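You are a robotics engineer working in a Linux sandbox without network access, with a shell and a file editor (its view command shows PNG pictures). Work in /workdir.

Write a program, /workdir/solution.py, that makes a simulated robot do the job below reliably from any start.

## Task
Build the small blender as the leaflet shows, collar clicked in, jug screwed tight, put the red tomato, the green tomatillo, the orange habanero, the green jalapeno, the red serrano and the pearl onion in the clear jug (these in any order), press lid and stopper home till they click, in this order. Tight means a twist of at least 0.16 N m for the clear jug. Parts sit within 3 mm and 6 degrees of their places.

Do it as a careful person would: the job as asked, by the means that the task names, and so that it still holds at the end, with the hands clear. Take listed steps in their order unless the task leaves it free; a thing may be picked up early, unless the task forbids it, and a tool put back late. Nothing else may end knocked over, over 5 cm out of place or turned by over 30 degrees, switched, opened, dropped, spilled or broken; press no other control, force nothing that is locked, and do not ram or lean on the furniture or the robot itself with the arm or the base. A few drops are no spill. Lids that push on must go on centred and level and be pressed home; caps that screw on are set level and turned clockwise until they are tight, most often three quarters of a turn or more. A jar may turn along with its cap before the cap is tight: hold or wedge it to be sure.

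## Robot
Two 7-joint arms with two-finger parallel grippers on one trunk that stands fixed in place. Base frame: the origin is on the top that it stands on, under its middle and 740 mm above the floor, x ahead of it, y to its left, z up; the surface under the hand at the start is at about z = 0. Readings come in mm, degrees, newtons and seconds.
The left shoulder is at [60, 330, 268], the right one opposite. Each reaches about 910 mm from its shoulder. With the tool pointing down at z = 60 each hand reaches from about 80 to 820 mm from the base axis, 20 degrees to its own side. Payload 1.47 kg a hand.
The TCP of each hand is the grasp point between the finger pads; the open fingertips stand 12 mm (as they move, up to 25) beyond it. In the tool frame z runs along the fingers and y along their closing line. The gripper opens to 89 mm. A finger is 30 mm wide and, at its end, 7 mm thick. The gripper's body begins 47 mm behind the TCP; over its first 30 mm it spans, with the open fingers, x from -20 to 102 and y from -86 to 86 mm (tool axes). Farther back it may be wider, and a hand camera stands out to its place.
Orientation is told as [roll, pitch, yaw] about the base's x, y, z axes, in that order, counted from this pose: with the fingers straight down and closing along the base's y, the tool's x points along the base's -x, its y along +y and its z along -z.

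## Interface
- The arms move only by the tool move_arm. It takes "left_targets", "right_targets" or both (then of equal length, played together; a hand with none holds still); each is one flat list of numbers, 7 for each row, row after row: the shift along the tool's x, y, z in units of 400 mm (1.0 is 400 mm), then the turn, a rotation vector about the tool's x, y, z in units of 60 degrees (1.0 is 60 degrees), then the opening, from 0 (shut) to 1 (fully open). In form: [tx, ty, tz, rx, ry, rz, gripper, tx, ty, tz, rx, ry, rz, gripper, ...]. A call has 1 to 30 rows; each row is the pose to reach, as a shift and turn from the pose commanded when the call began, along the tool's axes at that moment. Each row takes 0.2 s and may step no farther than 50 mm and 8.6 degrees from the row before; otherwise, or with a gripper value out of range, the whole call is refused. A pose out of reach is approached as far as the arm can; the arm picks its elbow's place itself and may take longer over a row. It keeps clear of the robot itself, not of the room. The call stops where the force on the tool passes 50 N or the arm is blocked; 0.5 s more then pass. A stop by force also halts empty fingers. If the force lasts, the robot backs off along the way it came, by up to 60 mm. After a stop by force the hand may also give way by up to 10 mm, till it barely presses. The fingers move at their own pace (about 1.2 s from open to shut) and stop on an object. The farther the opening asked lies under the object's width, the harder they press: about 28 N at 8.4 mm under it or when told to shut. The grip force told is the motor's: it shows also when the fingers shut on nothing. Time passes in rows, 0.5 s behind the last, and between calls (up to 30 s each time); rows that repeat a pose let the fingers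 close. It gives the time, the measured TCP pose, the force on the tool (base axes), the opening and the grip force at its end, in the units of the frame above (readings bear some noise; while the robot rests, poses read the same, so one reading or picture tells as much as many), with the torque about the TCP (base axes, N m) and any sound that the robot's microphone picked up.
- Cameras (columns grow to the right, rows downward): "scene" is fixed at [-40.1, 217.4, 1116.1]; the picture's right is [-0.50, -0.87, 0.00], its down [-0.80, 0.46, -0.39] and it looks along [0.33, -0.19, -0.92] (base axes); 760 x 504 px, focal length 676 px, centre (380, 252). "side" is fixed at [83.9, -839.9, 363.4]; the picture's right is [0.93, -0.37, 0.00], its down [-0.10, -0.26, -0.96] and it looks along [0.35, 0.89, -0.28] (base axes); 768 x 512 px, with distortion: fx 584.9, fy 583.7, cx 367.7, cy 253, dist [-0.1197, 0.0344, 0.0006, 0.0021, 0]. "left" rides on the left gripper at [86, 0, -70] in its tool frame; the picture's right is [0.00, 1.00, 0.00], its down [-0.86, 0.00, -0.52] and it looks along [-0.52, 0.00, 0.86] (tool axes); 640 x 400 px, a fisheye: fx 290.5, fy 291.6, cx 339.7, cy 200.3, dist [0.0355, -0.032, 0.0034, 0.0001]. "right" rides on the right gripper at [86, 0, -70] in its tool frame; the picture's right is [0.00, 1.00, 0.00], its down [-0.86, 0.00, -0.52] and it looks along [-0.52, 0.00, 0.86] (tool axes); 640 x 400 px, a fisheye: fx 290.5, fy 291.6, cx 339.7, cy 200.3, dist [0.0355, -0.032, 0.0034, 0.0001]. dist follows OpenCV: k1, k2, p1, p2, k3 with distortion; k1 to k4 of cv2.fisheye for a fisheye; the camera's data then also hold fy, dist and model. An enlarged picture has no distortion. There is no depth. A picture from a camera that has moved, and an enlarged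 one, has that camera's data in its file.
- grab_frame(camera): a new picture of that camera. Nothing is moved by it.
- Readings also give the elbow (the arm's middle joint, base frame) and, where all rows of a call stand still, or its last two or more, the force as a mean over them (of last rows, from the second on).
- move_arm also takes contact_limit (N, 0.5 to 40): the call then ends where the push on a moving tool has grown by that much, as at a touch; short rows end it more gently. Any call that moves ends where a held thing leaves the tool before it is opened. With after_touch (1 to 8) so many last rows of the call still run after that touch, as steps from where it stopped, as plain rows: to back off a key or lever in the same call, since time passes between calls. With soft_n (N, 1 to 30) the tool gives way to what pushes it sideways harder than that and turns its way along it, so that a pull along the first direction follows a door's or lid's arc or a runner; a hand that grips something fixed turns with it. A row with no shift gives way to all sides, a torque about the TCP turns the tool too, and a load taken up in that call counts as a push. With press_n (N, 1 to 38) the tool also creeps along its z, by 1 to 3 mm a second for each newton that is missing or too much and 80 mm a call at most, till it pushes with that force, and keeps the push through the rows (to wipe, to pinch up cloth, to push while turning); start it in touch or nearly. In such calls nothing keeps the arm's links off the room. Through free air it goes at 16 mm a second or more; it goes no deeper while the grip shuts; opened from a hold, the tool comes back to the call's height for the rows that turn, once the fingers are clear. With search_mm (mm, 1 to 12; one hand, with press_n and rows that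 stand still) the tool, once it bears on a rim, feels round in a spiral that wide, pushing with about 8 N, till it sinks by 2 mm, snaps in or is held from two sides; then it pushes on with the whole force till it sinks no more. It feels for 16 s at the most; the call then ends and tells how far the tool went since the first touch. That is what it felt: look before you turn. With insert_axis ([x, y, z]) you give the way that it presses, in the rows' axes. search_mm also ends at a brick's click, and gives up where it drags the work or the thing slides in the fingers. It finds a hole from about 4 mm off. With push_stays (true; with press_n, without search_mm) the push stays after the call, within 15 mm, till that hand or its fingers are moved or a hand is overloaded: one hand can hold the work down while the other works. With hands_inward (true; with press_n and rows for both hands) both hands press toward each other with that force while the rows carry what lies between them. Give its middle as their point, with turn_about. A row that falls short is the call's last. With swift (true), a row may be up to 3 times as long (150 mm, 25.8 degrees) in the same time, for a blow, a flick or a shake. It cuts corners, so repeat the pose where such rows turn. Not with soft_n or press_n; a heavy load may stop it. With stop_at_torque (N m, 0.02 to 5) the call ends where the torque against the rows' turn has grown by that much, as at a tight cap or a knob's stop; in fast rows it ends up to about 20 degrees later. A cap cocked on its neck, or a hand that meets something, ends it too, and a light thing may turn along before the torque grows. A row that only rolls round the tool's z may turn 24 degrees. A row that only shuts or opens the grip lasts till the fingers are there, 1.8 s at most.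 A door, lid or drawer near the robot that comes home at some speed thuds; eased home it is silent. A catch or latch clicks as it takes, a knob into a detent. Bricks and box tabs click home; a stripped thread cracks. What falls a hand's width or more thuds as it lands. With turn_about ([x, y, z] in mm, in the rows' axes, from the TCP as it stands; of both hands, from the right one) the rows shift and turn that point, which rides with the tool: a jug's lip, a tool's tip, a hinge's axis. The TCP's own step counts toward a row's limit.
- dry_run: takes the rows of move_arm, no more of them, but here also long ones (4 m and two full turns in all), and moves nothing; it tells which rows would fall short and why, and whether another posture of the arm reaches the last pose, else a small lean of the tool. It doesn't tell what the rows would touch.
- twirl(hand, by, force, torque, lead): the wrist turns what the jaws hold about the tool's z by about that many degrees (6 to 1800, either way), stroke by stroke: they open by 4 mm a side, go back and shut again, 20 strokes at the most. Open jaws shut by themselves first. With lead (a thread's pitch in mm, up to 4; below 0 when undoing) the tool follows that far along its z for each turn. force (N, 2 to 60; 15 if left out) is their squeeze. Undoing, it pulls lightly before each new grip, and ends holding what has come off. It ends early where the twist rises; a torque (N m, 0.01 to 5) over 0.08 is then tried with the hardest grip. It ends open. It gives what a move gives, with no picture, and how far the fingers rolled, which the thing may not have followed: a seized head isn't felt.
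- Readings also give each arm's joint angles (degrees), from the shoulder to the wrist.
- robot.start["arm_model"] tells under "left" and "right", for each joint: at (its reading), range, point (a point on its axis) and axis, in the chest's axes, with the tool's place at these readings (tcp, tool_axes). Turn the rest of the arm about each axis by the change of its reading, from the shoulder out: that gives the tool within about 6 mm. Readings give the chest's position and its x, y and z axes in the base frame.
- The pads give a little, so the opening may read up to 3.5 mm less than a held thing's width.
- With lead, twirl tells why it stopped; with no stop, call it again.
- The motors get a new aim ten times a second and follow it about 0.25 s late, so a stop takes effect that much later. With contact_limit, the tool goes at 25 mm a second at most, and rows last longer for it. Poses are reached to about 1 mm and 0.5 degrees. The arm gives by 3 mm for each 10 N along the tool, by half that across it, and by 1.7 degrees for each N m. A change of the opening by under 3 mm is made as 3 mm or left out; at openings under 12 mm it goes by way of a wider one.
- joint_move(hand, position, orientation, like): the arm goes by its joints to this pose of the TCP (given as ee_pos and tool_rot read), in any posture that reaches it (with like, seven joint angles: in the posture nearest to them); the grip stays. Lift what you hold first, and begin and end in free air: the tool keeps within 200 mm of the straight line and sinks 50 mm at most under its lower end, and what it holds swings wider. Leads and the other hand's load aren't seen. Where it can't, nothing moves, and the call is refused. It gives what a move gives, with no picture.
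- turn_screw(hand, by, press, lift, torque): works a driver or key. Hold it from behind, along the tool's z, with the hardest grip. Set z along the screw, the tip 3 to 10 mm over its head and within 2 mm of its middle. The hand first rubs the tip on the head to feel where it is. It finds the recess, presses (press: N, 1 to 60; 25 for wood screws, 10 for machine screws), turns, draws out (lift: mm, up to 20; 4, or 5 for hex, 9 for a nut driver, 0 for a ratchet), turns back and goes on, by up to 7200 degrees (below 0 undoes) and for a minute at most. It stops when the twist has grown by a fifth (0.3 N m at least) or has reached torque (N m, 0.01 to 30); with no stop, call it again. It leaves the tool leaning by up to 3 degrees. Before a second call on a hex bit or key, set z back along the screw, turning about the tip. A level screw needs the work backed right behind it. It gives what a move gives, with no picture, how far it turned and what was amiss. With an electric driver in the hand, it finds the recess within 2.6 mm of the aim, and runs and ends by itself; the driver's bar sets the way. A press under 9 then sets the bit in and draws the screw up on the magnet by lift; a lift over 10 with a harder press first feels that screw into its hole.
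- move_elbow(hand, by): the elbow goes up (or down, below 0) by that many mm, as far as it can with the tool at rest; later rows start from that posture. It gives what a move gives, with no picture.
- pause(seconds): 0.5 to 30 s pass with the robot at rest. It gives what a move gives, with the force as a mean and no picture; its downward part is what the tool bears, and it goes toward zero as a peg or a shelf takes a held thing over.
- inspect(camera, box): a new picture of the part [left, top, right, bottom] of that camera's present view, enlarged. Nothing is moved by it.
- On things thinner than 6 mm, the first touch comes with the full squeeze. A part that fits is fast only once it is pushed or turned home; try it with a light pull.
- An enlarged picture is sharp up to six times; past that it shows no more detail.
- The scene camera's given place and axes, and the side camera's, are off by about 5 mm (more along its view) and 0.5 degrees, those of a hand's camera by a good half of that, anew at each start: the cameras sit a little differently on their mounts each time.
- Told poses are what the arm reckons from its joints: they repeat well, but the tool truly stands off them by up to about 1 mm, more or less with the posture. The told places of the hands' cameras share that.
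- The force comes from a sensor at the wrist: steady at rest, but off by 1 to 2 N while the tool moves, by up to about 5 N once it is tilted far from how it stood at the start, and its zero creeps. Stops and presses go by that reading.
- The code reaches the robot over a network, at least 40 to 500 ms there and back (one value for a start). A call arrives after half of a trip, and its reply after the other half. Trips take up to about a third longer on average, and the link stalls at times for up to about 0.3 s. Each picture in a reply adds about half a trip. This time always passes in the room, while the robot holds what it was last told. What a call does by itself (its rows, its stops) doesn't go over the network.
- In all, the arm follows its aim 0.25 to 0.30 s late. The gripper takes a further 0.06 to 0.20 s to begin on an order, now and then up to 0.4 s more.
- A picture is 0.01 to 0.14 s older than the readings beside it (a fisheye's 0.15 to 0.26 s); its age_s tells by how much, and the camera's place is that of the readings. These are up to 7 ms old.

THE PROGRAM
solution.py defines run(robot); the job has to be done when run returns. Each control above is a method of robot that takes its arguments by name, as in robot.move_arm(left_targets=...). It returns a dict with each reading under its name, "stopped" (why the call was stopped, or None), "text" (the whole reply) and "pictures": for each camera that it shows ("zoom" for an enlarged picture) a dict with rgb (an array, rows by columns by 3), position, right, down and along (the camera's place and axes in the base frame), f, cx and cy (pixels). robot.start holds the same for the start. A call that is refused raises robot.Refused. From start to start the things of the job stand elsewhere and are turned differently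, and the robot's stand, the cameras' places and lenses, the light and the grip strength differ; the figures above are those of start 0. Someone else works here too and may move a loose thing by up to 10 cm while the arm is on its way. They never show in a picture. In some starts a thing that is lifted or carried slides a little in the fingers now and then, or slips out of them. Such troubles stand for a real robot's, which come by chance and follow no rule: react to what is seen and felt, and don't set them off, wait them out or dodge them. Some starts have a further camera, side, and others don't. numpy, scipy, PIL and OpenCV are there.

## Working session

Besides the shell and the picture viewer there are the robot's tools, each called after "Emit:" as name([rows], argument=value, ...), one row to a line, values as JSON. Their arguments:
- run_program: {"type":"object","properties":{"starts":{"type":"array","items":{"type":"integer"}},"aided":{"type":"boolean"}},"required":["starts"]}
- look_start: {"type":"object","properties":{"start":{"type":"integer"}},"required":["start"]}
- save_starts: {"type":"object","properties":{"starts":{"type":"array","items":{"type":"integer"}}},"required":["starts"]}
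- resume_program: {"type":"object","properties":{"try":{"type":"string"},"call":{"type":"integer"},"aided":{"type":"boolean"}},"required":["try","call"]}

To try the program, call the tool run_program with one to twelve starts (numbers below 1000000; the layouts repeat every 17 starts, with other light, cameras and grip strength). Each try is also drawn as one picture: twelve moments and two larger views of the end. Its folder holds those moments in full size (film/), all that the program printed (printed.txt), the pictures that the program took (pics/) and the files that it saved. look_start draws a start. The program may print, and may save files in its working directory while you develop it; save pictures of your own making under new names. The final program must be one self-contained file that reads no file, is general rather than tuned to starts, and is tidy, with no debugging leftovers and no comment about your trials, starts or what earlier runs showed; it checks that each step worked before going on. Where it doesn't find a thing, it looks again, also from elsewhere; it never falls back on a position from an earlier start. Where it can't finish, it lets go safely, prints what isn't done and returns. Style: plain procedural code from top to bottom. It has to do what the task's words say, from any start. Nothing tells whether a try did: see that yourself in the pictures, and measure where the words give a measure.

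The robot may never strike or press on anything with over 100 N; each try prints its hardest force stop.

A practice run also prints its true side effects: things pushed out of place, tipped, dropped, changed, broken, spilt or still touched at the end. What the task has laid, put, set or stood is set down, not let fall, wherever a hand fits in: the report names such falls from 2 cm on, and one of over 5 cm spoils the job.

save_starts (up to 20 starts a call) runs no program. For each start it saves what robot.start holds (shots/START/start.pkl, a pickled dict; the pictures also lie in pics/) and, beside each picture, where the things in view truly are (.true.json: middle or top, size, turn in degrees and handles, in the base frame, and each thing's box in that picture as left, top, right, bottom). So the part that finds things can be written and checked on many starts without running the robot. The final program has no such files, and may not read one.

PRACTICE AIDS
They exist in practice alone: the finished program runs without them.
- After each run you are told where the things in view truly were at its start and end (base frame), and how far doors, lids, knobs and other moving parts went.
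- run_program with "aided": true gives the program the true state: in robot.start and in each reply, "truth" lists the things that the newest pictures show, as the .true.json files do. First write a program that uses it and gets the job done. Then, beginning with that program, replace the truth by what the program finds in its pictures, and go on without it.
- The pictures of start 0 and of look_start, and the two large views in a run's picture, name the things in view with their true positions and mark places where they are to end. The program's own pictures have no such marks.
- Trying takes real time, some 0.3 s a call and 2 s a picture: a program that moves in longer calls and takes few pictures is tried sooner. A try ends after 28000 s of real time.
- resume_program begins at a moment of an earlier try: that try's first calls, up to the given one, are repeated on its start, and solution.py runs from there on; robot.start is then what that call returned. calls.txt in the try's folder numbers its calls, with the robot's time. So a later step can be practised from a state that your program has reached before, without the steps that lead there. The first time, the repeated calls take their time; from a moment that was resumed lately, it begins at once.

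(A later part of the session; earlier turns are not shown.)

Emit:
run_program(starts=[0,5,23,25,27,28,29,24,35,37,43,48], aided=true)

```text
start 0: the program ran to its end; ended at 1166 s after 798 calls; force stops 0; side effects: none; picture: runs/044_start0/film.png
truly, at the start (base frame, mm): teal motor unit middle [314.0, 85.0, 52.0], turned -72.0 degrees; steel rotor middle [447.0, 267.0, 27.0], turned 71.0 degrees; red gasket middle [288.0, 330.0, 18.0], turned -90.0 degrees; black jug collar middle [202.0, 312.0, 14.0], turned 176.0 degrees; clear jug middle [427.0, 469.0, 44.0], turned 42.0 degrees; red tomato middle [246.0, -355.0, 26.0], turned -123.0 degrees; mini jug top [382.0, 487.0, 50.0], turned 42.0 degrees; green tomatillo middle [314.0, -333.0, 23.0], turned -123.0 degrees; orange habanero middle [224.0, -289.0, 23.0], turned -123.0 degrees; green jalapeno middle [199.0, -213.0, 16.0], turned -64.0 degrees; red serrano middle [267.0, -190.0, 14.0], turned -83.0 degrees; pearl onion middle [292.0, -267.0, 24.0], turned -162.0 degrees; teal jug lid middle [409.0, -266.0, 22.0], turned 17.0 degrees; black lid stopper middle [350.0, -148.0, 20.0], turned 18.0 degrees; yellow prep board middle [370.0, 345.0, 10.0], turned -90.0 degrees; blender leaflet middle [620.0, 102.0, 133.0], turned -88.0 degrees
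truly, at the end (base frame, mm): teal motor unit middle [315.0, 84.0, 52.0], turned -67.0 degrees; steel rotor middle [319.0, 85.0, 105.0], turned 44.0 degrees; red gasket middle [318.0, 87.0, 103.0], turned -93.0 degrees; black jug collar middle [318.0, 86.0, 102.0], turned 117.0 degrees; clear jug middle [341.0, 662.0, 77.0], turned -110.0 degrees; red tomato middle [246.0, -355.0, 26.0], turned -123.0 degrees; mini jug top [348.0, 685.0, 119.0], turned -110.0 degrees; green tomatillo middle [314.0, -333.0, 23.0], turned -123.0 degrees; orange habanero middle [224.0, -289.0, 23.0], turned -123.0 degrees; green jalapeno middle [199.0, -213.0, 16.0], turned -64.0 degrees; red serrano middle [267.0, -190.0, 14.0], turned -83.0 degrees; pearl onion middle [292.0, -267.0, 24.0], turned -162.0 degrees; teal jug lid middle [409.0, -266.0, 22.0], turned 17.0 degrees; black lid stopper middle [350.0, -148.0, 20.0], turned 18.0 degrees; striped tortilla cloth middle [327.0, 615.0, 9.0], its own corners [[383.0, 598.0, 48.0], [377.0, 656.0, 1.0], [278.0, 581.0, 10.0], [364.0, 612.0, 10.0]], 20% lying open; yellow prep board middle [366.0, 345.0, 10.0], turned -91.0 degrees
truly, parts that move: window handle turns from 0 (shut) to 90 (open) degrees: 0 at the start, 0 to 0 on the way, 0 at the end
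Stopped because the jug wasn't found. Not done: screwing the jug on, putting the tomato in, putting the tomatillo in, putting the onion in, putting the habanero in, putting the jalapeno in, putting the serrano in, pressing the lid home, pressing the stopper home.

start 5: the program ran to its end; ended at 1223 s after 814 calls; force stops 0; side effects: none; picture: runs/044_start5/film.png
truly, at the start (base frame, mm): teal motor unit middle [304.0, -250.0, 52.0], turned -42.0 degrees; steel rotor middle [273.0, 5.0, 27.0], turned -134.0 degrees; red gasket middle [238.0, 80.0, 18.0], turned -90.0 degrees; black jug collar middle [405.0, 126.0, 18.0], turned -93.0 degrees; clear jug middle [330.0, 233.0, 45.0], turned -174.0 degrees; red tomato middle [370.0, -463.0, 26.0], turned 123.0 degrees; mini jug top [353.0, 191.0, 56.0], turned -174.0 degrees; green tomatillo middle [362.0, -535.0, 23.0], turned 123.0 degrees; orange habanero middle [439.0, -471.0, 23.0], turned 123.0 degrees; green jalapeno middle [519.0, -479.0, 16.0], turned -178.0 degrees; red serrano middle [512.0, -550.0, 14.0], turned 162.0 degrees; pearl onion middle [431.0, -541.0, 24.0], turned 83.0 degrees; teal jug lid middle [385.0, -649.0, 22.0], turned -97.0 degrees; black lid stopper middle [516.0, -644.0, 20.0], turned -97.0 degrees; window handle middle [729.0, -593.0, 534.0], turned to 0.0 degrees (shut 0.0, open 90.0); grey prep board middle [453.0, -581.0, 4.0], turned -97.0 degrees
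truly, at the end (base frame, mm): teal motor unit middle [303.0, -253.0, 52.0], turned -46.0 degrees; steel rotor middle [305.0, -249.0, 105.0], turned 166.0 degrees; red gasket middle [306.0, -252.0, 102.0], turned -166.0 degrees; black jug collar middle [305.0, -250.0, 102.0], turned -45.0 degrees; clear jug middle [306.0, -228.0, 179.0], turned 89.0 degrees; red tomato middle [305.0, -263.0, 140.0], turned 172.0 degrees; mini jug top [305.0, -250.0, 136.0], turned 89.0 degrees; green tomatillo middle [312.0, -228.0, 146.0], turned 172.0 degrees; orange habanero middle [284.0, -240.0, 146.0], turned -1.0 degrees; green jalapeno middle [294.0, -245.0, 166.0], turned -103.0 degrees; red serrano middle [306.0, -260.0, 169.0], turned -105.0 degrees; pearl onion middle [332.0, -252.0, 162.0], turned 104.0 degrees; teal jug lid middle [305.0, -250.0, 260.0], turned -34.0 degrees; black lid stopper middle [305.0, -250.0, 276.0], turned -48.0 degrees; striped tortilla cloth middle [280.0, 358.0, 18.0], its own corners [[389.0, 322.0, 8.0], [334.0, 402.0, 7.0], [232.0, 331.0, 8.0], [317.0, 355.0, 22.0]], 20% lying open; grey prep board middle [453.0, -581.0, 4.0], turned -97.0 degrees
truly, parts that move: window handle turns from 0 (shut) to 90 (open) degrees: 0 at the start, 0 to 0 on the way, 0 at the end; window sash turns from 0 (shut) to 80 (open) degrees: 0 at the start, 0 to 0 on the way, 0 at the end
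The blender is built, filled and closed.

start 23: the program ran to its end; ended at 1150 s after 774 calls; force stops 0; side effects: none; picture: runs/044_start23/film.png
truly, at the start (base frame, mm): teal motor unit middle [389.0, -196.0, 52.0], turned -80.0 degrees; steel rotor middle [326.0, 60.0, 27.0], turned -49.0 degrees; red gasket middle [288.0, 145.0, 18.0], turned -93.0 degrees; black jug collar middle [460.0, 57.0, 18.0], turned -27.0 degrees; clear jug middle [389.0, 247.0, 44.0], turned 145.0 degrees; red tomato middle [517.0, -432.0, 26.0], turned 36.0 degrees; mini jug top [382.0, 199.0, 50.0], turned 145.0 degrees; green tomatillo middle [445.0, -428.0, 23.0], turned 36.0 degrees; orange habanero middle [513.0, -502.0, 23.0], turned 36.0 degrees; green jalapeno middle [509.0, -582.0, 16.0], turned 94.0 degrees; red serrano middle [437.0, -579.0, 14.0], turned 75.0 degrees; pearl onion middle [442.0, -498.0, 24.0], turned -4.0 degrees; teal jug lid middle [333.0, -457.0, 22.0], turned 176.0 degrees; black lid stopper middle [344.0, -588.0, 20.0], turned 176.0 degrees; blender leaflet middle [629.0, -124.0, 133.0], turned -89.0 degrees; yellow prep board middle [371.0, 155.0, 10.0], turned -93.0 degrees
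truly, at the end (base frame, mm): teal motor unit middle [388.0, -198.0, 52.0], turned -84.0 degrees; steel rotor middle [392.0, -198.0, 105.0], turned -162.0 degrees; red gasket middle [390.0, -198.0, 102.0], turned 125.0 degrees; black jug collar middle [391.0, -198.0, 102.0], turned -85.0 degrees; clear jug middle [375.0, -184.0, 179.0], turned 139.0 degrees; red tomato middle [396.0, -209.0, 139.0], turned 100.0 degrees; mini jug top [391.0, -198.0, 136.0], turned 139.0 degrees; green tomatillo middle [379.0, -179.0, 147.0], turned 56.0 degrees; orange habanero middle [366.0, -205.0, 156.0], turned 148.0 degrees; green jalapeno middle [395.0, -226.0, 164.0], turned -174.0 degrees; red serrano middle [409.0, -206.0, 162.0], turned 176.0 degrees; pearl onion middle [414.0, -181.0, 156.0], turned 79.0 degrees; teal jug lid middle [391.0, -198.0, 260.0], turned -131.0 degrees; black lid stopper middle [391.0, -198.0, 276.0], turned -129.0 degrees; striped tortilla cloth middle [330.0, 408.0, 18.0], its own corners [[436.0, 372.0, 4.0], [385.0, 452.0, 7.0], [282.0, 381.0, 8.0], [368.0, 404.0, 22.0]], 19% lying open; grey prep board middle [404.0, -522.0, 4.0], turned 176.0 degrees
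truly, parts that move: window handle turns from 0 (shut) to 90 (open) degrees: 0 at the start, 0 to 0 on the way, 0 at the end; window sash turns from 0 (shut) to 80 (open) degrees: 0 at the start, 0 to 0 on the way, 0 at the end
The blender is built, filled and closed.

start 25: the program ran to its end; ended at 1206 s after 868 calls; force stops 0; side effects: none; picture: runs/044_start25/film.png
truly, at the start (base frame, mm): teal motor unit middle [328.0, -173.0, 52.0], turned -68.0 degrees; steel rotor middle [203.0, 158.0, 27.0], turned 20.0 degrees; red gasket middle [230.0, 78.0, 18.0], turned -89.0 degrees; black jug collar middle [232.0, 1.0, 18.0], turned -89.0 degrees; clear jug middle [430.0, 152.0, 44.0], turned 176.0 degrees; red tomato middle [268.0, -441.0, 26.0], turned 106.0 degrees; mini jug top [448.0, 107.0, 50.0], turned 176.0 degrees; green tomatillo middle [239.0, -507.0, 23.0], turned 106.0 degrees; orange habanero middle [332.0, -469.0, 23.0], turned 106.0 degrees; green jalapeno middle [406.0, -500.0, 16.0], turned 164.0 degrees; red serrano middle [379.0, -566.0, 14.0], turned 145.0 degrees; pearl onion middle [304.0, -534.0, 24.0], turned 66.0 degrees; teal jug lid middle [228.0, -622.0, 22.0], turned -114.0 degrees; black lid stopper middle [355.0, -657.0, 20.0], turned -114.0 degrees; blender leaflet middle [560.0, -163.0, 133.0], turned -89.0 degrees; yellow prep board middle [312.0, 94.0, 10.0], turned -89.0 degrees
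truly, at the end (base frame, mm): teal motor unit middle [328.0, -174.0, 52.0], turned -69.0 degrees; steel rotor middle [332.0, -172.0, 105.0], turned -34.0 degrees; red gasket middle [330.0, -173.0, 102.0], turned -142.0 degrees; black jug collar middle [331.0, -173.0, 102.0], turned -69.0 degrees; clear jug middle [353.0, -171.0, 179.0], turned 6.0 degrees; red tomato middle [344.0, -175.0, 139.0], turned -140.0 degrees; mini jug top [331.0, -173.0, 136.0], turned 6.0 degrees; green tomatillo middle [309.0, -172.0, 149.0], turned -6.0 degrees; orange habanero middle [325.0, -197.0, 160.0], turned 115.0 degrees; green jalapeno middle [336.0, -173.0, 167.0], turned -147.0 degrees; red serrano middle [305.0, -159.0, 172.0], turned -115.0 degrees; pearl onion middle [331.0, -146.0, 155.0], turned 76.0 degrees; teal jug lid middle [331.0, -173.0, 260.0], turned -61.0 degrees; black lid stopper middle [331.0, -173.0, 276.0], turned -15.0 degrees; grey prep board middle [314.0, -578.0, 4.0], turned -114.0 degrees; striped tortilla cloth middle [280.0, 358.0, 18.0], its own corners [[386.0, 322.0, 4.0], [335.0, 402.0, 7.0], [232.0, 331.0, 8.0], [318.0, 354.0, 22.0]], 19% lying open
truly, parts that move: window handle turns from 0 (shut) to 90 (open) degrees: 0 at the start, 0 to 0 on the way, 0 at the end
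The blender is built, filled and closed.

start 27: the program ran to its end; ended at 461 s after 306 calls; force stops 0; side effects: none; picture: runs/044_start27/film.png
truly, at the start (base frame, mm): teal motor unit middle [400.0, -191.0, 52.0], turned 171.0 degrees; steel rotor middle [419.0, 71.0, 27.0], turned 109.0 degrees; red gasket middle [275.0, 120.0, 18.0], turned -88.0 degrees; black jug collar middle [278.0, 43.0, 18.0], turned -88.0 degrees; clear jug middle [436.0, 217.0, 44.0], turned -82.0 degrees; red tomato middle [304.0, -624.0, 26.0], turned -143.0 degrees; mini jug top [476.0, 245.0, 50.0], turned -82.0 degrees; green tomatillo middle [376.0, -627.0, 23.0], turned -143.0 degrees; orange habanero middle [307.0, -554.0, 23.0], turned -143.0 degrees; green jalapeno middle [310.0, -474.0, 16.0], turned -84.0 degrees; red serrano middle [381.0, -476.0, 14.0], turned -104.0 degrees; pearl onion middle [378.0, -557.0, 24.0], turned 177.0 degrees; teal jug lid middle [488.0, -596.0, 22.0], turned -3.0 degrees; black lid stopper middle [474.0, -465.0, 20.0], turned -3.0 degrees; blender leaflet middle [614.0, -122.0, 133.0], turned -89.0 degrees; yellow prep board middle [356.0, 138.0, 10.0], turned -88.0 degrees
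truly, at the end (base frame, mm): teal motor unit middle [400.0, -191.0, 52.0], turned 171.0 degrees; steel rotor middle [400.0, -194.0, 105.0], turned 84.0 degrees; red gasket middle [521.0, -120.0, 20.0], turned -175.0 degrees; black jug collar middle [399.0, -195.0, 102.0], turned 170.0 degrees; clear jug middle [436.0, 218.0, 45.0], turned -83.0 degrees; red tomato middle [304.0, -624.0, 26.0], turned -143.0 degrees; mini jug top [476.0, 245.0, 51.0], turned -83.0 degrees; green tomatillo middle [376.0, -627.0, 23.0], turned -143.0 degrees; orange habanero middle [307.0, -554.0, 23.0], turned -143.0 degrees; green jalapeno middle [310.0, -474.0, 16.0], turned -84.0 degrees; red serrano middle [381.0, -476.0, 14.0], turned -104.0 degrees; pearl onion middle [378.0, -557.0, 24.0], turned 177.0 degrees; teal jug lid middle [488.0, -596.0, 22.0], turned -3.0 degrees; black lid stopper middle [474.0, -465.0, 20.0], turned -3.0 degrees; striped tortilla cloth middle [330.0, 408.0, 18.0], its own corners [[436.0, 372.0, 4.0], [384.0, 452.0, 7.0], [282.0, 381.0, 8.0], [367.0, 404.0, 22.0]], 19% lying open; grey prep board middle [416.0, -533.0, 4.0], turned -3.0 degrees
truly, parts that move: window handle turns from 0 (shut) to 90 (open) degrees: 0 at the start, 0 to 0 on the way, 0 at the end
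Stopped because the gasket wasn't found. Not done: laying the gasket in, screwing the jug on, putting the tomato in, putting the tomatillo in, putting the onion in, putting the habanero in, putting the jalapeno in, putting the serrano in, pressing the lid home, pressing the stopper home.

start 28: the program ran to its end; ended at 1008 s after 737 calls; force stops 0; side effects: salsa habanero was dropped, not set down; picture: runs/044_start28/film.png
truly, at the start (base frame, mm): teal motor unit middle [408.0, -264.0, 52.0], turned -68.0 degrees; steel rotor middle [334.0, 159.0, 27.0], turned -43.0 degrees; red gasket middle [282.0, 48.0, 18.0], turned -97.0 degrees; black jug collar middle [451.0, -57.0, 18.0], turned 40.0 degrees; clear jug middle [524.0, 161.0, 43.0], turned -20.0 degrees; red tomato middle [217.0, -726.0, 26.0], turned -112.0 degrees; mini jug top [519.0, 209.0, 50.0], turned -20.0 degrees; green tomatillo middle [280.0, -692.0, 23.0], turned -112.0 degrees; orange habanero middle [184.0, -665.0, 23.0], turned -112.0 degrees; green jalapeno middle [145.0, -595.0, 16.0], turned -54.0 degrees; red serrano middle [207.0, -560.0, 14.0], turned -73.0 degrees; pearl onion middle [246.0, -631.0, 24.0], turned -152.0 degrees; teal jug lid middle [361.0, -608.0, 22.0], turned 28.0 degrees; black lid stopper middle [282.0, -503.0, 20.0], turned 28.0 degrees; yellow prep board middle [365.0, 53.0, 10.0], turned -97.0 degrees; blender leaflet middle [630.0, -230.0, 133.0], turned -91.0 degrees
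truly, at the end (base frame, mm): teal motor unit middle [406.0, -265.0, 52.0], turned -72.0 degrees; steel rotor middle [410.0, -265.0, 105.0], turned -115.0 degrees; red gasket middle [410.0, -263.0, 102.0], turned -149.0 degrees; black jug collar middle [409.0, -264.0, 102.0], turned -72.0 degrees; clear jug middle [415.0, -243.0, 179.0], turned 75.0 degrees; red tomato middle [422.0, -262.0, 139.0], turned 11.0 degrees; mini jug top [409.0, -264.0, 136.0], turned 75.0 degrees; green tomatillo middle [388.0, -274.0, 147.0], turned -72.0 degrees; orange habanero middle [413.0, -290.0, 157.0], turned 132.0 degrees; green jalapeno middle [407.0, -263.0, 170.0], turned 8.0 degrees; red serrano middle [438.0, -276.0, 158.0], turned 66.0 degrees; pearl onion middle [396.0, -241.0, 159.0], turned -157.0 degrees; teal jug lid middle [409.0, -264.0, 260.0], turned 65.0 degrees; black lid stopper middle [409.0, -264.0, 276.0], turned 65.0 degrees; grey prep board middle [266.0, -591.0, 4.0], turned 28.0 degrees; striped tortilla cloth middle [330.0, 308.0, 18.0], its own corners [[436.0, 272.0, 4.0], [384.0, 352.0, 7.0], [282.0, 281.0, 8.0], [367.0, 304.0, 22.0]], 19% lying open
truly, parts that move: window handle turns from 0 (shut) to 90 (open) degrees: 0 at the start, 0 to 0 on the way, 0 at the end
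The blender is built, filled and closed.

start 29: the program ran to its end; ended at 1213 s after 866 calls; force stops 0; side effects: none; picture: runs/044_start29/film.png
truly, at the start (base frame, mm): teal motor unit middle [399.0, 74.0, 52.0], turned -54.0 degrees; steel rotor middle [248.0, 439.0, 27.0], turned 28.0 degrees; red gasket middle [274.0, 331.0, 18.0], turned -87.0 degrees; black jug collar middle [236.0, 241.0, 18.0], turned 31.0 degrees; clear jug middle [510.0, 398.0, 41.0], turned 15.0 degrees; red tomato middle [445.0, -402.0, 26.0], turned -36.0 degrees; mini jug top [478.0, 435.0, 50.0], turned 15.0 degrees; green tomatillo middle [427.0, -332.0, 23.0], turned -36.0 degrees; orange habanero middle [377.0, -419.0, 23.0], turned -36.0 degrees; green jalapeno middle [300.0, -440.0, 16.0], turned 22.0 degrees; red serrano middle [281.0, -370.0, 14.0], turned 3.0 degrees; pearl onion middle [360.0, -351.0, 24.0], turned -76.0 degrees; teal jug lid middle [366.0, -234.0, 22.0], turned 104.0 degrees; black lid stopper middle [244.0, -284.0, 20.0], turned 104.0 degrees; grey prep board middle [325.0, -321.0, 4.0], turned 104.0 degrees; yellow prep board middle [355.0, 350.0, 10.0], turned -87.0 degrees
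truly, at the end (base frame, mm): teal motor unit middle [399.0, 74.0, 52.0], turned -54.0 degrees; steel rotor middle [400.0, 76.0, 105.0], turned -46.0 degrees; red gasket middle [403.0, 76.0, 102.0], turned -13.0 degrees; black jug collar middle [402.0, 76.0, 102.0], turned 125.0 degrees; clear jug middle [384.0, 90.0, 179.0], turned 142.0 degrees; red tomato middle [410.0, 84.0, 139.0], turned 35.0 degrees; mini jug top [402.0, 76.0, 136.0], turned 142.0 degrees; green tomatillo middle [384.0, 62.0, 147.0], turned -42.0 degrees; orange habanero middle [417.0, 97.0, 167.0], turned -5.0 degrees; green jalapeno middle [432.0, 71.0, 157.0], turned 90.0 degrees; red serrano middle [379.0, 89.0, 171.0], turned 147.0 degrees; pearl onion middle [416.0, 53.0, 156.0], turned 25.0 degrees; teal jug lid middle [402.0, 76.0, 260.0], turned 123.0 degrees; black lid stopper middle [401.0, 76.0, 276.0], turned 78.0 degrees; striped tortilla cloth middle [330.0, 608.0, 18.0], its own corners [[436.0, 572.0, 4.0], [384.0, 652.0, 7.0], [282.0, 581.0, 8.0], [367.0, 604.0, 22.0]], 19% lying open; yellow prep board middle [355.0, 350.0, 10.0], turned -87.0 degrees
truly, parts that move: window handle turns from 0 (shut) to 90 (open) degrees: 0 at the start, 0 to 0 on the way, 0 at the end
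The gasket slipped out of the hand.
The blender is built, filled and closed.

start 24: the program ran to its end; ended at 973 s after 741 calls; force stops 0; side effects: none; picture: runs/044_start24/film.png
truly, at the start (base frame, mm): teal motor unit middle [361.0, -157.0, 52.0], turned -131.0 degrees; steel rotor middle [430.0, 58.0, 27.0], turned 115.0 degrees; red gasket middle [288.0, 130.0, 18.0], turned -90.0 degrees; black jug collar middle [211.0, 105.0, 14.0], turned 91.0 degrees; clear jug middle [395.0, 293.0, 43.0], turned 77.0 degrees; red tomato middle [312.0, -646.0, 26.0], turned -127.0 degrees; mini jug top [348.0, 282.0, 50.0], turned 77.0 degrees; green tomatillo middle [383.0, -630.0, 23.0], turned -127.0 degrees; orange habanero middle [297.0, -578.0, 23.0], turned -128.0 degrees; green jalapeno middle [278.0, -500.0, 16.0], turned -69.0 degrees; red serrano middle [348.0, -483.0, 14.0], turned -88.0 degrees; pearl onion middle [366.0, -562.0, 24.0], turned -167.0 degrees; teal jug lid middle [482.0, -571.0, 22.0], turned 13.0 degrees; black lid stopper middle [435.0, -448.0, 20.0], turned 13.0 degrees; blender leaflet middle [625.0, -120.0, 133.0], turned -90.0 degrees; yellow prep board middle [370.0, 145.0, 10.0], turned -90.0 degrees
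truly, at the end (base frame, mm): teal motor unit middle [360.0, -154.0, 52.0], turned -166.0 degrees; steel rotor middle [360.0, -159.0, 105.0], turned 70.0 degrees; red gasket middle [362.0, -157.0, 102.0], turned -121.0 degrees; black jug collar middle [361.0, -158.0, 102.0], turned 14.0 degrees; clear jug middle [382.0, -152.0, 179.0], turned 15.0 degrees; red tomato middle [359.0, -145.0, 139.0], turned -60.0 degrees; mini jug top [361.0, -158.0, 136.0], turned 15.0 degrees; green tomatillo middle [359.0, -180.0, 145.0], turned 18.0 degrees; orange habanero middle [337.0, -164.0, 159.0], turned -59.0 degrees; green jalapeno middle [364.0, -157.0, 167.0], turned 64.0 degrees; red serrano middle [341.0, -134.0, 159.0], turned 42.0 degrees; pearl onion middle [387.0, -163.0, 155.0], turned -142.0 degrees; teal jug lid middle [361.0, -158.0, 260.0], turned 78.0 degrees; black lid stopper middle [361.0, -158.0, 276.0], turned 62.0 degrees; striped tortilla cloth middle [330.0, 408.0, 18.0], its own corners [[436.0, 372.0, 4.0], [385.0, 452.0, 7.0], [282.0, 381.0, 8.0], [368.0, 404.0, 22.0]], 19% lying open; grey prep board middle [397.0, -529.0, 4.0], turned 13.0 degrees
truly, parts that move: window handle turns from 0 (shut) to 90 (open) degrees: 0 at the start, 0 to 0 on the way, 0 at the end
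The blender is built, filled and closed.

start 35: the program ran to its end; ended at 357 s after 253 calls; force stops 0; side effects: none; picture: runs/044_start35/film.png
truly, at the start (base frame, mm): teal motor unit middle [402.0, -177.0, 52.0], turned 10.0 degrees; steel rotor middle [468.0, 57.0, 27.0], turned 179.0 degrees; red gasket middle [295.0, 72.0, 18.0], turned -89.0 degrees; black jug collar middle [203.0, 32.0, 10.0], turned -56.0 degrees; clear jug middle [456.0, 194.0, 44.0], turned -78.0 degrees; red tomato middle [264.0, -424.0, 26.0], turned 103.0 degrees; mini jug top [494.0, 225.0, 50.0], turned -78.0 degrees; green tomatillo middle [232.0, -489.0, 23.0], turned 103.0 degrees; orange habanero middle [326.0, -456.0, 23.0], turned 103.0 degrees; green jalapeno middle [398.0, -491.0, 16.0], turned 161.0 degrees; red serrano middle [367.0, -555.0, 14.0], turned 142.0 degrees; pearl onion middle [295.0, -519.0, 24.0], turned 63.0 degrees; teal jug lid middle [214.0, -603.0, 22.0], turned -117.0 degrees; black lid stopper middle [339.0, -644.0, 20.0], turned -117.0 degrees; blender leaflet middle [630.0, -158.0, 133.0], turned -90.0 degrees; yellow prep board middle [376.0, 88.0, 10.0], turned -89.0 degrees
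truly, at the end (base frame, mm): teal motor unit middle [402.0, -177.0, 52.0], turned 10.0 degrees; steel rotor middle [401.0, -172.0, 105.0], turned 130.0 degrees; red gasket middle [699.0, 78.0, 2.0], turned -128.0 degrees; black jug collar middle [402.0, -173.0, 102.0], turned -171.0 degrees; clear jug middle [457.0, 194.0, 45.0], turned -78.0 degrees; red tomato middle [264.0, -424.0, 26.0], turned 103.0 degrees; mini jug top [495.0, 224.0, 51.0], turned -78.0 degrees; green tomatillo middle [232.0, -489.0, 23.0], turned 103.0 degrees; orange habanero middle [326.0, -456.0, 23.0], turned 103.0 degrees; green jalapeno middle [398.0, -491.0, 16.0], turned 161.0 degrees; red serrano middle [367.0, -555.0, 14.0], turned 142.0 degrees; pearl onion middle [295.0, -519.0, 24.0], turned 63.0 degrees; teal jug lid middle [214.0, -603.0, 22.0], turned -117.0 degrees; black lid stopper middle [339.0, -644.0, 20.0], turned -117.0 degrees; grey prep board middle [301.0, -564.0, 4.0], turned -117.0 degrees; striped tortilla cloth middle [330.0, 358.0, 18.0], its own corners [[436.0, 322.0, 4.0], [385.0, 402.0, 7.0], [282.0, 331.0, 8.0], [368.0, 354.0, 22.0]], 19% lying open
Stopped because the gasket wasn't found. Not done: laying the gasket in, screwing the jug on, putting the tomato in, putting the tomatillo in, putting the onion in, putting the habanero in, putting the jalapeno in, putting the serrano in, pressing the lid home, pressing the stopper home.

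start 37: the program ran to its end; ended at 1028 s after 776 calls; force stops 0; side effects: none; picture: runs/044_start37/film.png
truly, at the start (base frame, mm): teal motor unit middle [318.0, -246.0, 52.0], turned 13.0 degrees; steel rotor middle [378.0, -38.0, 28.0], turned -88.0 degrees; red gasket middle [294.0, 31.0, 18.0], turned -88.0 degrees; black jug collar middle [476.0, -44.0, 18.0], turned -79.0 degrees; clear jug middle [330.0, 157.0, 44.0], turned 159.0 degrees; red tomato middle [248.0, -745.0, 26.0], turned -95.0 degrees; mini jug top [335.0, 108.0, 50.0], turned 159.0 degrees; green tomatillo middle [299.0, -694.0, 23.0], turned -95.0 degrees; orange habanero middle [199.0, -696.0, 23.0], turned -95.0 degrees; green jalapeno middle [140.0, -641.0, 16.0], turned -36.0 degrees; red serrano middle [189.0, -589.0, 14.0], turned -55.0 degrees; pearl onion middle [248.0, -646.0, 24.0], turned -134.0 degrees; teal jug lid middle [350.0, -590.0, 22.0], turned 45.0 degrees; black lid stopper middle [244.0, -513.0, 20.0], turned 46.0 degrees; blender leaflet middle [629.0, -231.0, 133.0], turned -89.0 degrees; yellow prep board middle [376.0, 48.0, 10.0], turned -88.0 degrees
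truly, at the end (base frame, mm): teal motor unit middle [315.0, -248.0, 52.0], turned 8.0 degrees; steel rotor middle [315.0, -244.0, 105.0], turned -93.0 degrees; red gasket middle [314.0, -245.0, 102.0], turned -173.0 degrees; black jug collar middle [314.0, -245.0, 102.0], turned -171.0 degrees; clear jug middle [303.0, -226.0, 179.0], turned 121.0 degrees; red tomato middle [326.0, -240.0, 139.0], turned 8.0 degrees; mini jug top [314.0, -245.0, 136.0], turned 121.0 degrees; green tomatillo middle [297.0, -261.0, 148.0], turned -57.0 degrees; orange habanero middle [330.0, -265.0, 161.0], turned 50.0 degrees; green jalapeno middle [321.0, -244.0, 168.0], turned 22.0 degrees; red serrano middle [324.0, -214.0, 155.0], turned -16.0 degrees; pearl onion middle [297.0, -227.0, 159.0], turned -45.0 degrees; teal jug lid middle [314.0, -245.0, 260.0], turned 88.0 degrees; black lid stopper middle [314.0, -245.0, 276.0], turned 89.0 degrees; grey prep board middle [255.0, -601.0, 4.0], turned 46.0 degrees; striped tortilla cloth middle [330.0, 308.0, 18.0], its own corners [[436.0, 272.0, 4.0], [385.0, 352.0, 7.0], [282.0, 281.0, 8.0], [368.0, 304.0, 22.0]], 19% lying open
truly, parts that move: window handle turns from 0 (shut) to 90 (open) degrees: 0 at the start, 0 to 0 on the way, 0 at the end
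The blender is built, filled and closed.

start 43: the program ran to its end; ended at 1038 s after 802 calls; force stops 0; side effects: none; picture: runs/044_start43/film.png
truly, at the start (base frame, mm): teal motor unit middle [302.0, -227.0, 52.0], turned -120.0 degrees; steel rotor middle [401.0, 39.0, 27.0], turned -14.0 degrees; red gasket middle [273.0, 50.0, 18.0], turned -89.0 degrees; black jug collar middle [275.0, -27.0, 18.0], turned -89.0 degrees; clear jug middle [352.0, 157.0, 44.0], turned -1.0 degrees; red tomato middle [426.0, -612.0, 26.0], turned 0.0 degrees; mini jug top [331.0, 201.0, 50.0], turned -1.0 degrees; green tomatillo middle [371.0, -566.0, 23.0], turned 0.0 degrees; orange habanero middle [382.0, -665.0, 23.0], turned 0.0 degrees; green jalapeno middle [331.0, -728.0, 16.0], turned 58.0 degrees; red serrano middle [275.0, -683.0, 14.0], turned 39.0 degrees; pearl onion middle [327.0, -620.0, 24.0], turned -40.0 degrees; teal jug lid middle [263.0, -522.0, 22.0], turned 140.0 degrees; black lid stopper middle [195.0, -635.0, 20.0], turned 140.0 degrees; yellow prep board middle [355.0, 67.0, 10.0], turned -89.0 degrees; blender leaflet middle [604.0, -240.0, 133.0], turned -91.0 degrees
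truly, at the end (base frame, mm): teal motor unit middle [246.0, -172.0, 52.0], turned -121.0 degrees; steel rotor middle [250.0, -173.0, 105.0], turned -45.0 degrees; red gasket middle [248.0, -174.0, 102.0], turned -149.0 degrees; black jug collar middle [250.0, -173.0, 102.0], turned -120.0 degrees; clear jug middle [243.0, -152.0, 179.0], turned 107.0 degrees; red tomato middle [263.0, -169.0, 140.0], turned 69.0 degrees; mini jug top [250.0, -173.0, 136.0], turned 107.0 degrees; green tomatillo middle [230.0, -182.0, 145.0], turned 113.0 degrees; orange habanero middle [234.0, -154.0, 154.0], turned 62.0 degrees; green jalapeno middle [255.0, -142.0, 163.0], turned 163.0 degrees; red serrano middle [249.0, -171.0, 166.0], turned -131.0 degrees; pearl onion middle [257.0, -200.0, 158.0], turned 61.0 degrees; teal jug lid middle [250.0, -173.0, 260.0], turned -126.0 degrees; black lid stopper middle [250.0, -173.0, 276.0], turned -114.0 degrees; grey prep board middle [282.0, -617.0, 4.0], turned 140.0 degrees; striped tortilla cloth middle [330.0, 308.0, 18.0], its own corners [[436.0, 272.0, 4.0], [385.0, 352.0, 7.0], [282.0, 281.0, 8.0], [368.0, 304.0, 22.0]], 19% lying open
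The blender is built, filled and closed.

start 48: the program ran to its end; ended at 2033 s after 1191 calls; force stops 2, the hardest at 60 N; side effects: none; picture: runs/044_start48/film.png
truly, at the start (base frame, mm): teal motor unit middle [413.0, 60.0, 52.0], turned -78.0 degrees; steel rotor middle [366.0, 248.0, 28.0], turned -94.0 degrees; red gasket middle [289.0, 325.0, 18.0], turned -94.0 degrees; black jug collar middle [208.0, 241.0, 14.0], turned -144.0 degrees; clear jug middle [476.0, 392.0, 44.0], turned -66.0 degrees; red tomato middle [355.0, -380.0, 26.0], turned -75.0 degrees; mini jug top [507.0, 429.0, 50.0], turned -66.0 degrees; green tomatillo middle [385.0, -315.0, 23.0], turned -75.0 degrees; orange habanero middle [292.0, -351.0, 23.0], turned -75.0 degrees; green jalapeno middle [218.0, -318.0, 16.0], turned -17.0 degrees; red serrano middle [247.0, -253.0, 14.0], turned -36.0 degrees; pearl onion middle [321.0, -287.0, 24.0], turned -115.0 degrees; teal jug lid middle [399.0, -200.0, 22.0], turned 65.0 degrees; black lid stopper middle [273.0, -163.0, 20.0], turned 65.0 degrees; yellow prep board middle [372.0, 334.0, 10.0], turned -94.0 degrees; blender leaflet middle [625.0, 80.0, 133.0], turned -90.0 degrees
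truly, at the end (base frame, mm): teal motor unit middle [415.0, 59.0, 52.0], turned -80.0 degrees; steel rotor middle [419.0, 60.0, 105.0], turned -117.0 degrees; red gasket middle [417.0, 61.0, 102.0], turned -128.0 degrees; black jug collar middle [418.0, 60.0, 102.0], turned -82.0 degrees; clear jug middle [417.0, 38.0, 179.0], turned -95.0 degrees; red tomato middle [409.0, 68.0, 139.0], turned -41.0 degrees; mini jug top [418.0, 60.0, 136.0], turned -95.0 degrees; green tomatillo middle [440.0, 53.0, 147.0], turned 45.0 degrees; orange habanero middle [434.0, 80.0, 157.0], turned -33.0 degrees; green jalapeno middle [400.0, 83.0, 159.0], turned 45.0 degrees; red serrano middle [420.0, 58.0, 164.0], turned -66.0 degrees; pearl onion middle [409.0, 35.0, 152.0], turned -82.0 degrees; teal jug lid middle [418.0, 60.0, 260.0], turned 79.0 degrees; black lid stopper middle [418.0, 60.0, 276.0], turned 106.0 degrees; striped tortilla cloth middle [330.0, 608.0, 18.0], its own corners [[436.0, 572.0, 4.0], [384.0, 652.0, 7.0], [282.0, 581.0, 8.0], [367.0, 604.0, 22.0]], 19% lying open; yellow prep board middle [367.0, 334.0, 10.0], turned -94.0 degrees
truly, parts that move: window sash turns from 0 (shut) to 80 (open) degrees: 0 at the start, 0 to 0 on the way, 0 at the end
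The blender is built, filled and closed.
```

```bash
cd /workdir; for r in runs/044_start*; do echo "== $r $(tail -1 $r/log.txt | cut -c1-80)"; grep -E "BACKOFF|NO WAY|NO TRAVEL|SLID|TIGHTEN|bring.*False|lower.*False|catch_thread.*False|take.*False|take gasket|find_blender|tamp|feel_in|stroke|thud|force on the tool passed|blocked" $r/log.txt | sed 's/TRUE //g; s/  */ /g; s/\.0\([], ]\)/\1/g' | cut -c1-150; done
```

```text
== runs/044_start0   1159         sight jug right: #141 False ctr-err [  15.75 -796.23  -36.11] yaw
 149 feel_in collar left: True took 9s by [ 0. -0.9 -3.4] collar [317, 86, 105] yaw 116 tilt 4 z [92, 118]
 254 take gasket right: True w=4.5 f=25.5 gasket [288, 328, 142] yaw -90 tilt 0 z [140, 144]
 282 find_blender : left
BACKOFF 306.6 gasket [ 413. -396.4 404.7] 0 22 gasket [318, 88, 369] yaw -179 tilt 13 z [360, 378]
 382 take gasket right: False w=14.3 f=0.1 gasket [334, 177, 12] yaw 114 tilt 155 z [-4, 28]
BACKOFF 381.7 gasket [315.8 198.2 36. ] 14.3 0.1 gasket [334, 177, 12] yaw 114 tilt 155 z [-4, 28]
 417 take gasket left: True w=5.3 f=26.3 gasket [334, 176, 140] yaw 118 tilt 152 z [122, 157]
 453 find_blender : right
 491 find_blender : right
 557 tamp_gasket : gasket [318, 87, 103] yaw -93 tilt 177 z [99, 107]
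 643 feel_in jug left: True took 13s by [-3.5 1.3 -0.6] jug [334, 101, 187] yaw 47 tilt 1 z [111, 264]
 654 catch_thread left: False
 654 lower jug left: False
 667 find_blender : right
 682 travel right: NO TRAVEL
 682 travel right: NO TRAVEL
 717 catch_thread left: False
 717 lower jug left: False
BACKOFF 721.1 jug [398.2 381.9 393. ] 0 21 jug [313, 104, 329] yaw 106 tilt 2 z [252, 406]
BACKOFF 784.4 jug [446.5 -86.4 187.4] 88.8 0 jug [341, 662, 77] yaw -110 tilt 177 z [-3, 157]
BACKOFF 879.8 jug [365. -52.9 194.4] 88.8 0.2 jug [341, 662, 77] yaw -110 tilt 177 z [-3, 157]
BACKOFF 904.2 jug [356.1 -69.5 201.9] 88.5 0.1 jug [341, 662, 77] yaw -110 tilt 177 z [-3, 157]
BACKOFF 928 jug [363.2 -66.9 198.5] 88.8 0.1 jug [341, 662, 77] yaw -110 tilt 177 z [-3, 157]
BACKOFF 1018.7 jug [ 454.3 -137.4 198.6] 88.8 0 jug [341, 662, 77] yaw -110 tilt 177 z [-3, 157]
== runs/044_start23   1148 fit_stopper : done TRUE stopper [391.0, -198.0, 276.0] yaw -129.0 tilt 0 
 266 take gasket right: True w=5.6 f=26.9 gasket [287, 144, 143] yaw -89 tilt 1 z [141, 146]
 301 find_blender : left
 342 find_blender : left
 414 tamp_gasket : gasket [393, -196, 104] yaw 132 tilt 6 z [98, 109]
 552 stroke right: False
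 604 stroke right: True
== runs/044_start24    971 fit_stopper : done TRUE stopper [361.0, -158.0, 276.0] yaw 62.0 tilt 0 z 
 244 take gasket right: True w=4.4 f=26.1 gasket [283, 128, 143] yaw -102 tilt 0 z [141, 145]
 300 tamp_gasket : gasket [364, -159, 104] yaw -84 tilt 5 z [98, 109]
 427 stroke right: False
 495 stroke right: True
 540 squeeze_gently right: TIGHTEN 37.9 -> 37.5 f 4.2
== runs/044_start25   1203 fit_stopper : done TRUE stopper [331.0, -173.0, 276.0] yaw -15.0 tilt 0 z
 266 take gasket right: True w=4.8 f=26.5 gasket [229, 76, 144] yaw -90 tilt 2 z [141, 147]
 300 find_blender : left
 339 find_blender : left
BACKOFF 376.6 gasket [208.8 80.6 43.1] 4.8 25.7 gasket [229, 76, 19] yaw -91 tilt 1 z [16, 21]
 419 take gasket left: True w=4.4 f=25.9 gasket [229, 76, 144] yaw -87 tilt 2 z [141, 147]
 472 tamp_gasket : gasket [331, -173, 104] yaw -138 tilt 6 z [99, 109]
 504 tamp_gasket : gasket [331, -173, 103] yaw -139 tilt 4 z [99, 107]
 555 travel right: NO TRAVEL
 646 stroke right: False
 695 stroke right: True
 744 squeeze_gently right: TIGHTEN 37.1 -> 31.6 f 3.9
== runs/044_start27    456         sight gasket right: #49 False err [-216.8 -507.    -2. ] tilt 0.0
BACKOFF 263.3 gasket [263.8 136.7 168.7] 0 22.8 gasket [271, 118, 41] yaw -96 tilt 0 z [39, 43]
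 309 take gasket right: True w=5.1 f=26.9 gasket [243, 151, 141] yaw -120 tilt 11 z [132, 150]
 346 find_blender : left
BACKOFF 354.4 gasket [ 411.4 -200.6 270.6] 0 23.4 gasket [301, -505, 372] yaw 91 tilt 30 z [354, 391]
== runs/044_start28   1006 fit_stopper : done TRUE stopper [409.0, -264.0, 276.0] yaw 65.0 tilt 0 z 
 260 take gasket right: True w=4.4 f=26.3 gasket [280, 46, 142] yaw -103 tilt 1 z [140, 145]
 322 tamp_gasket : gasket [411, -261, 103] yaw -143 tilt 5 z [99, 108]
 403 feel_in jug right: True took 6s by [-1. 0.2 -0.6] jug [433, -261, 187] yaw 6 tilt 1 z [110, 263]
 464 stroke right: False
 515 stroke right: True
 [move_arm t=742.7 stop=None reach=False heard=thud]
 752 squeeze_gently right: TIGHTEN 24.5 -> 15.2 f 0.0
== runs/044_start29   1211 fit_stopper : done TRUE stopper [401.0, 76.0, 276.0] yaw 78.0 tilt 0 z [2
 253 take gasket right: False w=14 f=0.1 gasket [274, 331, 18] yaw -87 tilt 0 z [16, 20]
BACKOFF 252.8 gasket [282.1 310. 81. ] 14 0.1 gasket [274, 331, 18] yaw -87 tilt 0 z [16, 20]
 294 take gasket right: True w=5.5 f=27.1 gasket [274, 330, 143] yaw -84 tilt 1 z [141, 145]
 329 find_blender : left
 365 find_blender : left
BACKOFF 393.9 gasket [294.2 329.6 84.7] 0 22.5 gasket [256, 281, 374] yaw -76 tilt 13 z [366, 382]
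 429 take gasket left: True w=4.5 f=25.5 gasket [272, 319, 144] yaw -92 tilt 20 z [134, 155]
 593 stroke left: False
 639 stroke left: True
 864 squeeze_gently right: TIGHTEN 24.5 -> 15.5 f 0.0
BACKOFF 863.5 habanero [ 375.7 -419.9 89.4] 15.5 0 habanero [377, -420, 23] yaw -39 tilt 7 z [5, 40]
== runs/044_start35    352         sight gasket right: #42 False err [-436.2 -505.2   16. ] tilt 0.0
BACKOFF 264 gasket [311.8 58.4 170.2] 0 20.3 gasket [292, 66, 43] yaw -73 tilt 0 z [41, 45]
== runs/044_start37   1026 fit_stopper : done TRUE stopper [314.0, -245.0, 276.0] yaw 89.0 tilt 0 z 
 111 take collar right: False w=72 f=0.2 collar [446, -8, 18] yaw -79 tilt 0 z [8, 28]
BACKOFF 110.7 collar [476.4 -43.7 46.1] 72 0.2 collar [446, -8, 18] yaw -79 tilt 0 z [8, 28]
 290 take gasket right: True w=4.3 f=26.3 gasket [292, 26, 143] yaw -76 tilt 0 z [141, 145]
 351 tamp_gasket : gasket [317, -244, 103] yaw -167 tilt 3 z [99, 107]
 379 take jug left: False w=38.2 f=1.5 jug [299, 159, 44] yaw 145 tilt 85 z [-43, 131]
BACKOFF 378.9 jug [358.6 221.9 108.4] 38.2 1.5 jug [299, 159, 44] yaw 145 tilt 85 z [-43, 131]
 507 stroke right: False
 558 stroke right: True
== runs/044_start43   1035 fit_stopper : done TRUE stopper [250.0, -173.0, 276.0] yaw -114.0 tilt 0 
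 254 take gasket left: True w=4.8 f=26.5 gasket [272, 50, 143] yaw -86 tilt 1 z [140, 146]
 306 tamp_gasket : gasket [247, -175, 105] yaw -146 tilt 9 z [99, 111]
 335 tamp_gasket : gasket [248, -175, 103] yaw -146 tilt 4 z [98, 107]
 389 travel left: NO TRAVEL
 389 travel left: NO TRAVEL
 418 feel_in jug right: True took 11s by [ 2.3 -0.2 -1.3] jug [269, -161, 185] yaw 31 tilt 1 z [108, 262]
 484 stroke left: False
 533 stroke left: True
 636 squeeze_gently right: TIGHTEN 32.2 -> 32.7 f 4.2
== runs/044_start48   2030 fit_stopper : done TRUE stopper [418.0, 60.0, 276.0] yaw 106.0 tilt 0 z [
 305 take gasket right: True w=4.5 f=25.9 gasket [289, 322, 143] yaw -92 tilt 0 z [141, 146]
 343 find_blender : left
 383 find_blender : left
BACKOFF 426.5 gasket [308.9 317.2 44. ] 4.5 25.9 gasket [288, 323, 19] yaw -91 tilt 1 z [16, 21]
 457 take gasket left: False w=14.5 f=0 gasket [288, 323, 18] yaw -90 tilt 0 z [16, 20]
BACKOFF 457.2 gasket [300.8 304.5 75.4] 14.5 0 gasket [288, 323, 18] yaw -90 tilt 0 z [16, 20]
 486 take gasket left: False w=13.5 f=0.1 gasket [288, 323, 18] yaw -90 tilt 0 z [16, 20]
BACKOFF 485.7 gasket [300.2 343.4 73.8] 13.5 0.1 gasket [288, 323, 18] yaw -90 tilt 0 z [16, 20]
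 517 take gasket right: False w=13.5 f=0 gasket [288, 323, 18] yaw -90 tilt 0 z [16, 20]
BACKOFF 517.3 gasket [289.2 343.7 86. ] 13.5 0 gasket [288, 323, 18] yaw -90 tilt 0 z [16, 20]
 567 take gasket right: True w=4.5 f=25.9 gasket [292, 320, 143] yaw -103 tilt 7 z [138, 148]
 639 tamp_gasket : gasket [416, 61, 103] yaw -106 tilt 5 z [99, 108]
 712 bring jug left: False
 727 find_blender : right
 746 travel right: NO TRAVEL
 746 travel right: NO TRAVEL
 746 travel right: NO TRAVEL
BACKOFF 766.4 jug [634.1 81. 185.4] 0 20.6 jug [394, 60, 205] yaw -168 tilt 2 z [128, 283]
 [move_arm t=894.5 stop=stopped in row 8 (left hand): the force on the tool passed its limit at 55 N (the readings are from reach=False heard=None]
 922 feel_in jug left: False took 26s by [ -1. -0.1 -18.6] jug [509, 74, 179] yaw -15 tilt 8 z [94, 264]
 922 lower jug left: False
 938 find_blender : right
 951 travel right: NO TRAVEL
 [move_arm t=974.1 stop=stopped in row 13 (left hand): the force on the tool passed its limit at 60 N (the readings are from reach=False heard=None]
 1002 feel_in jug left: False took 26s by [ 2.9 0. -3.7] jug [455, -208, 76] yaw -78 tilt 49 z [-36, 187]
 1002 lower jug left: False
 1019 find_blender : right
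 1019 start_on : NO WAY of 24
 1019 bring jug left: False
BACKOFF 1034.8 jug [309. 328.7 148.1] 7.2 27.2 jug [300, 301, 64] yaw -35 tilt 63 z [-52, 181]
BACKOFF 1085.3 jug [ 424.2 -367.8 197.2] 88.5 0.1 jug [375, 441, 45] yaw -80 tilt 85 z [-43, 133]
 1316 stroke right: False
 1393 stroke right: True
 1742 squeeze_gently right: TIGHTEN 17.5 -> 15.5 f 3.7
== runs/044_start5   1221 fit_stopper : done TRUE stopper [305.0, -250.0, 276.0] yaw -48.0 tilt 0 z
 270 take gasket right: True w=4.4 f=26 gasket [234, 74, 143] yaw -74 tilt 0 z [141, 145]
 339 tamp_gasket : gasket [307, -248, 104] yaw -161 tilt 6 z [99, 110]
 373 tamp_gasket : gasket [307, -248, 104] yaw -161 tilt 6 z [99, 110]
 408 tamp_gasket : gasket [307, -248, 103] yaw -161 tilt 4 z [100, 107]
BACKOFF 429.9 jug [336. 325.6 190.6] 88.4 0 jug [330, 233, 45] yaw -174 tilt 92 z [-38, 128]
 574 stroke right: False
 628 stroke right: True
 745 squeeze_gently right: TIGHTEN 31.3 -> 24.9 f 19.6
 759 squeeze_gently right: TIGHTEN 24.3 -> 15.6 f 0.1
BACKOFF 758.9 tomatillo [ 362.8 -536. 72.8] 15.6 0.1 tomatillo [363, -534, 23] yaw 124 tilt 4 z [6, 40]
```

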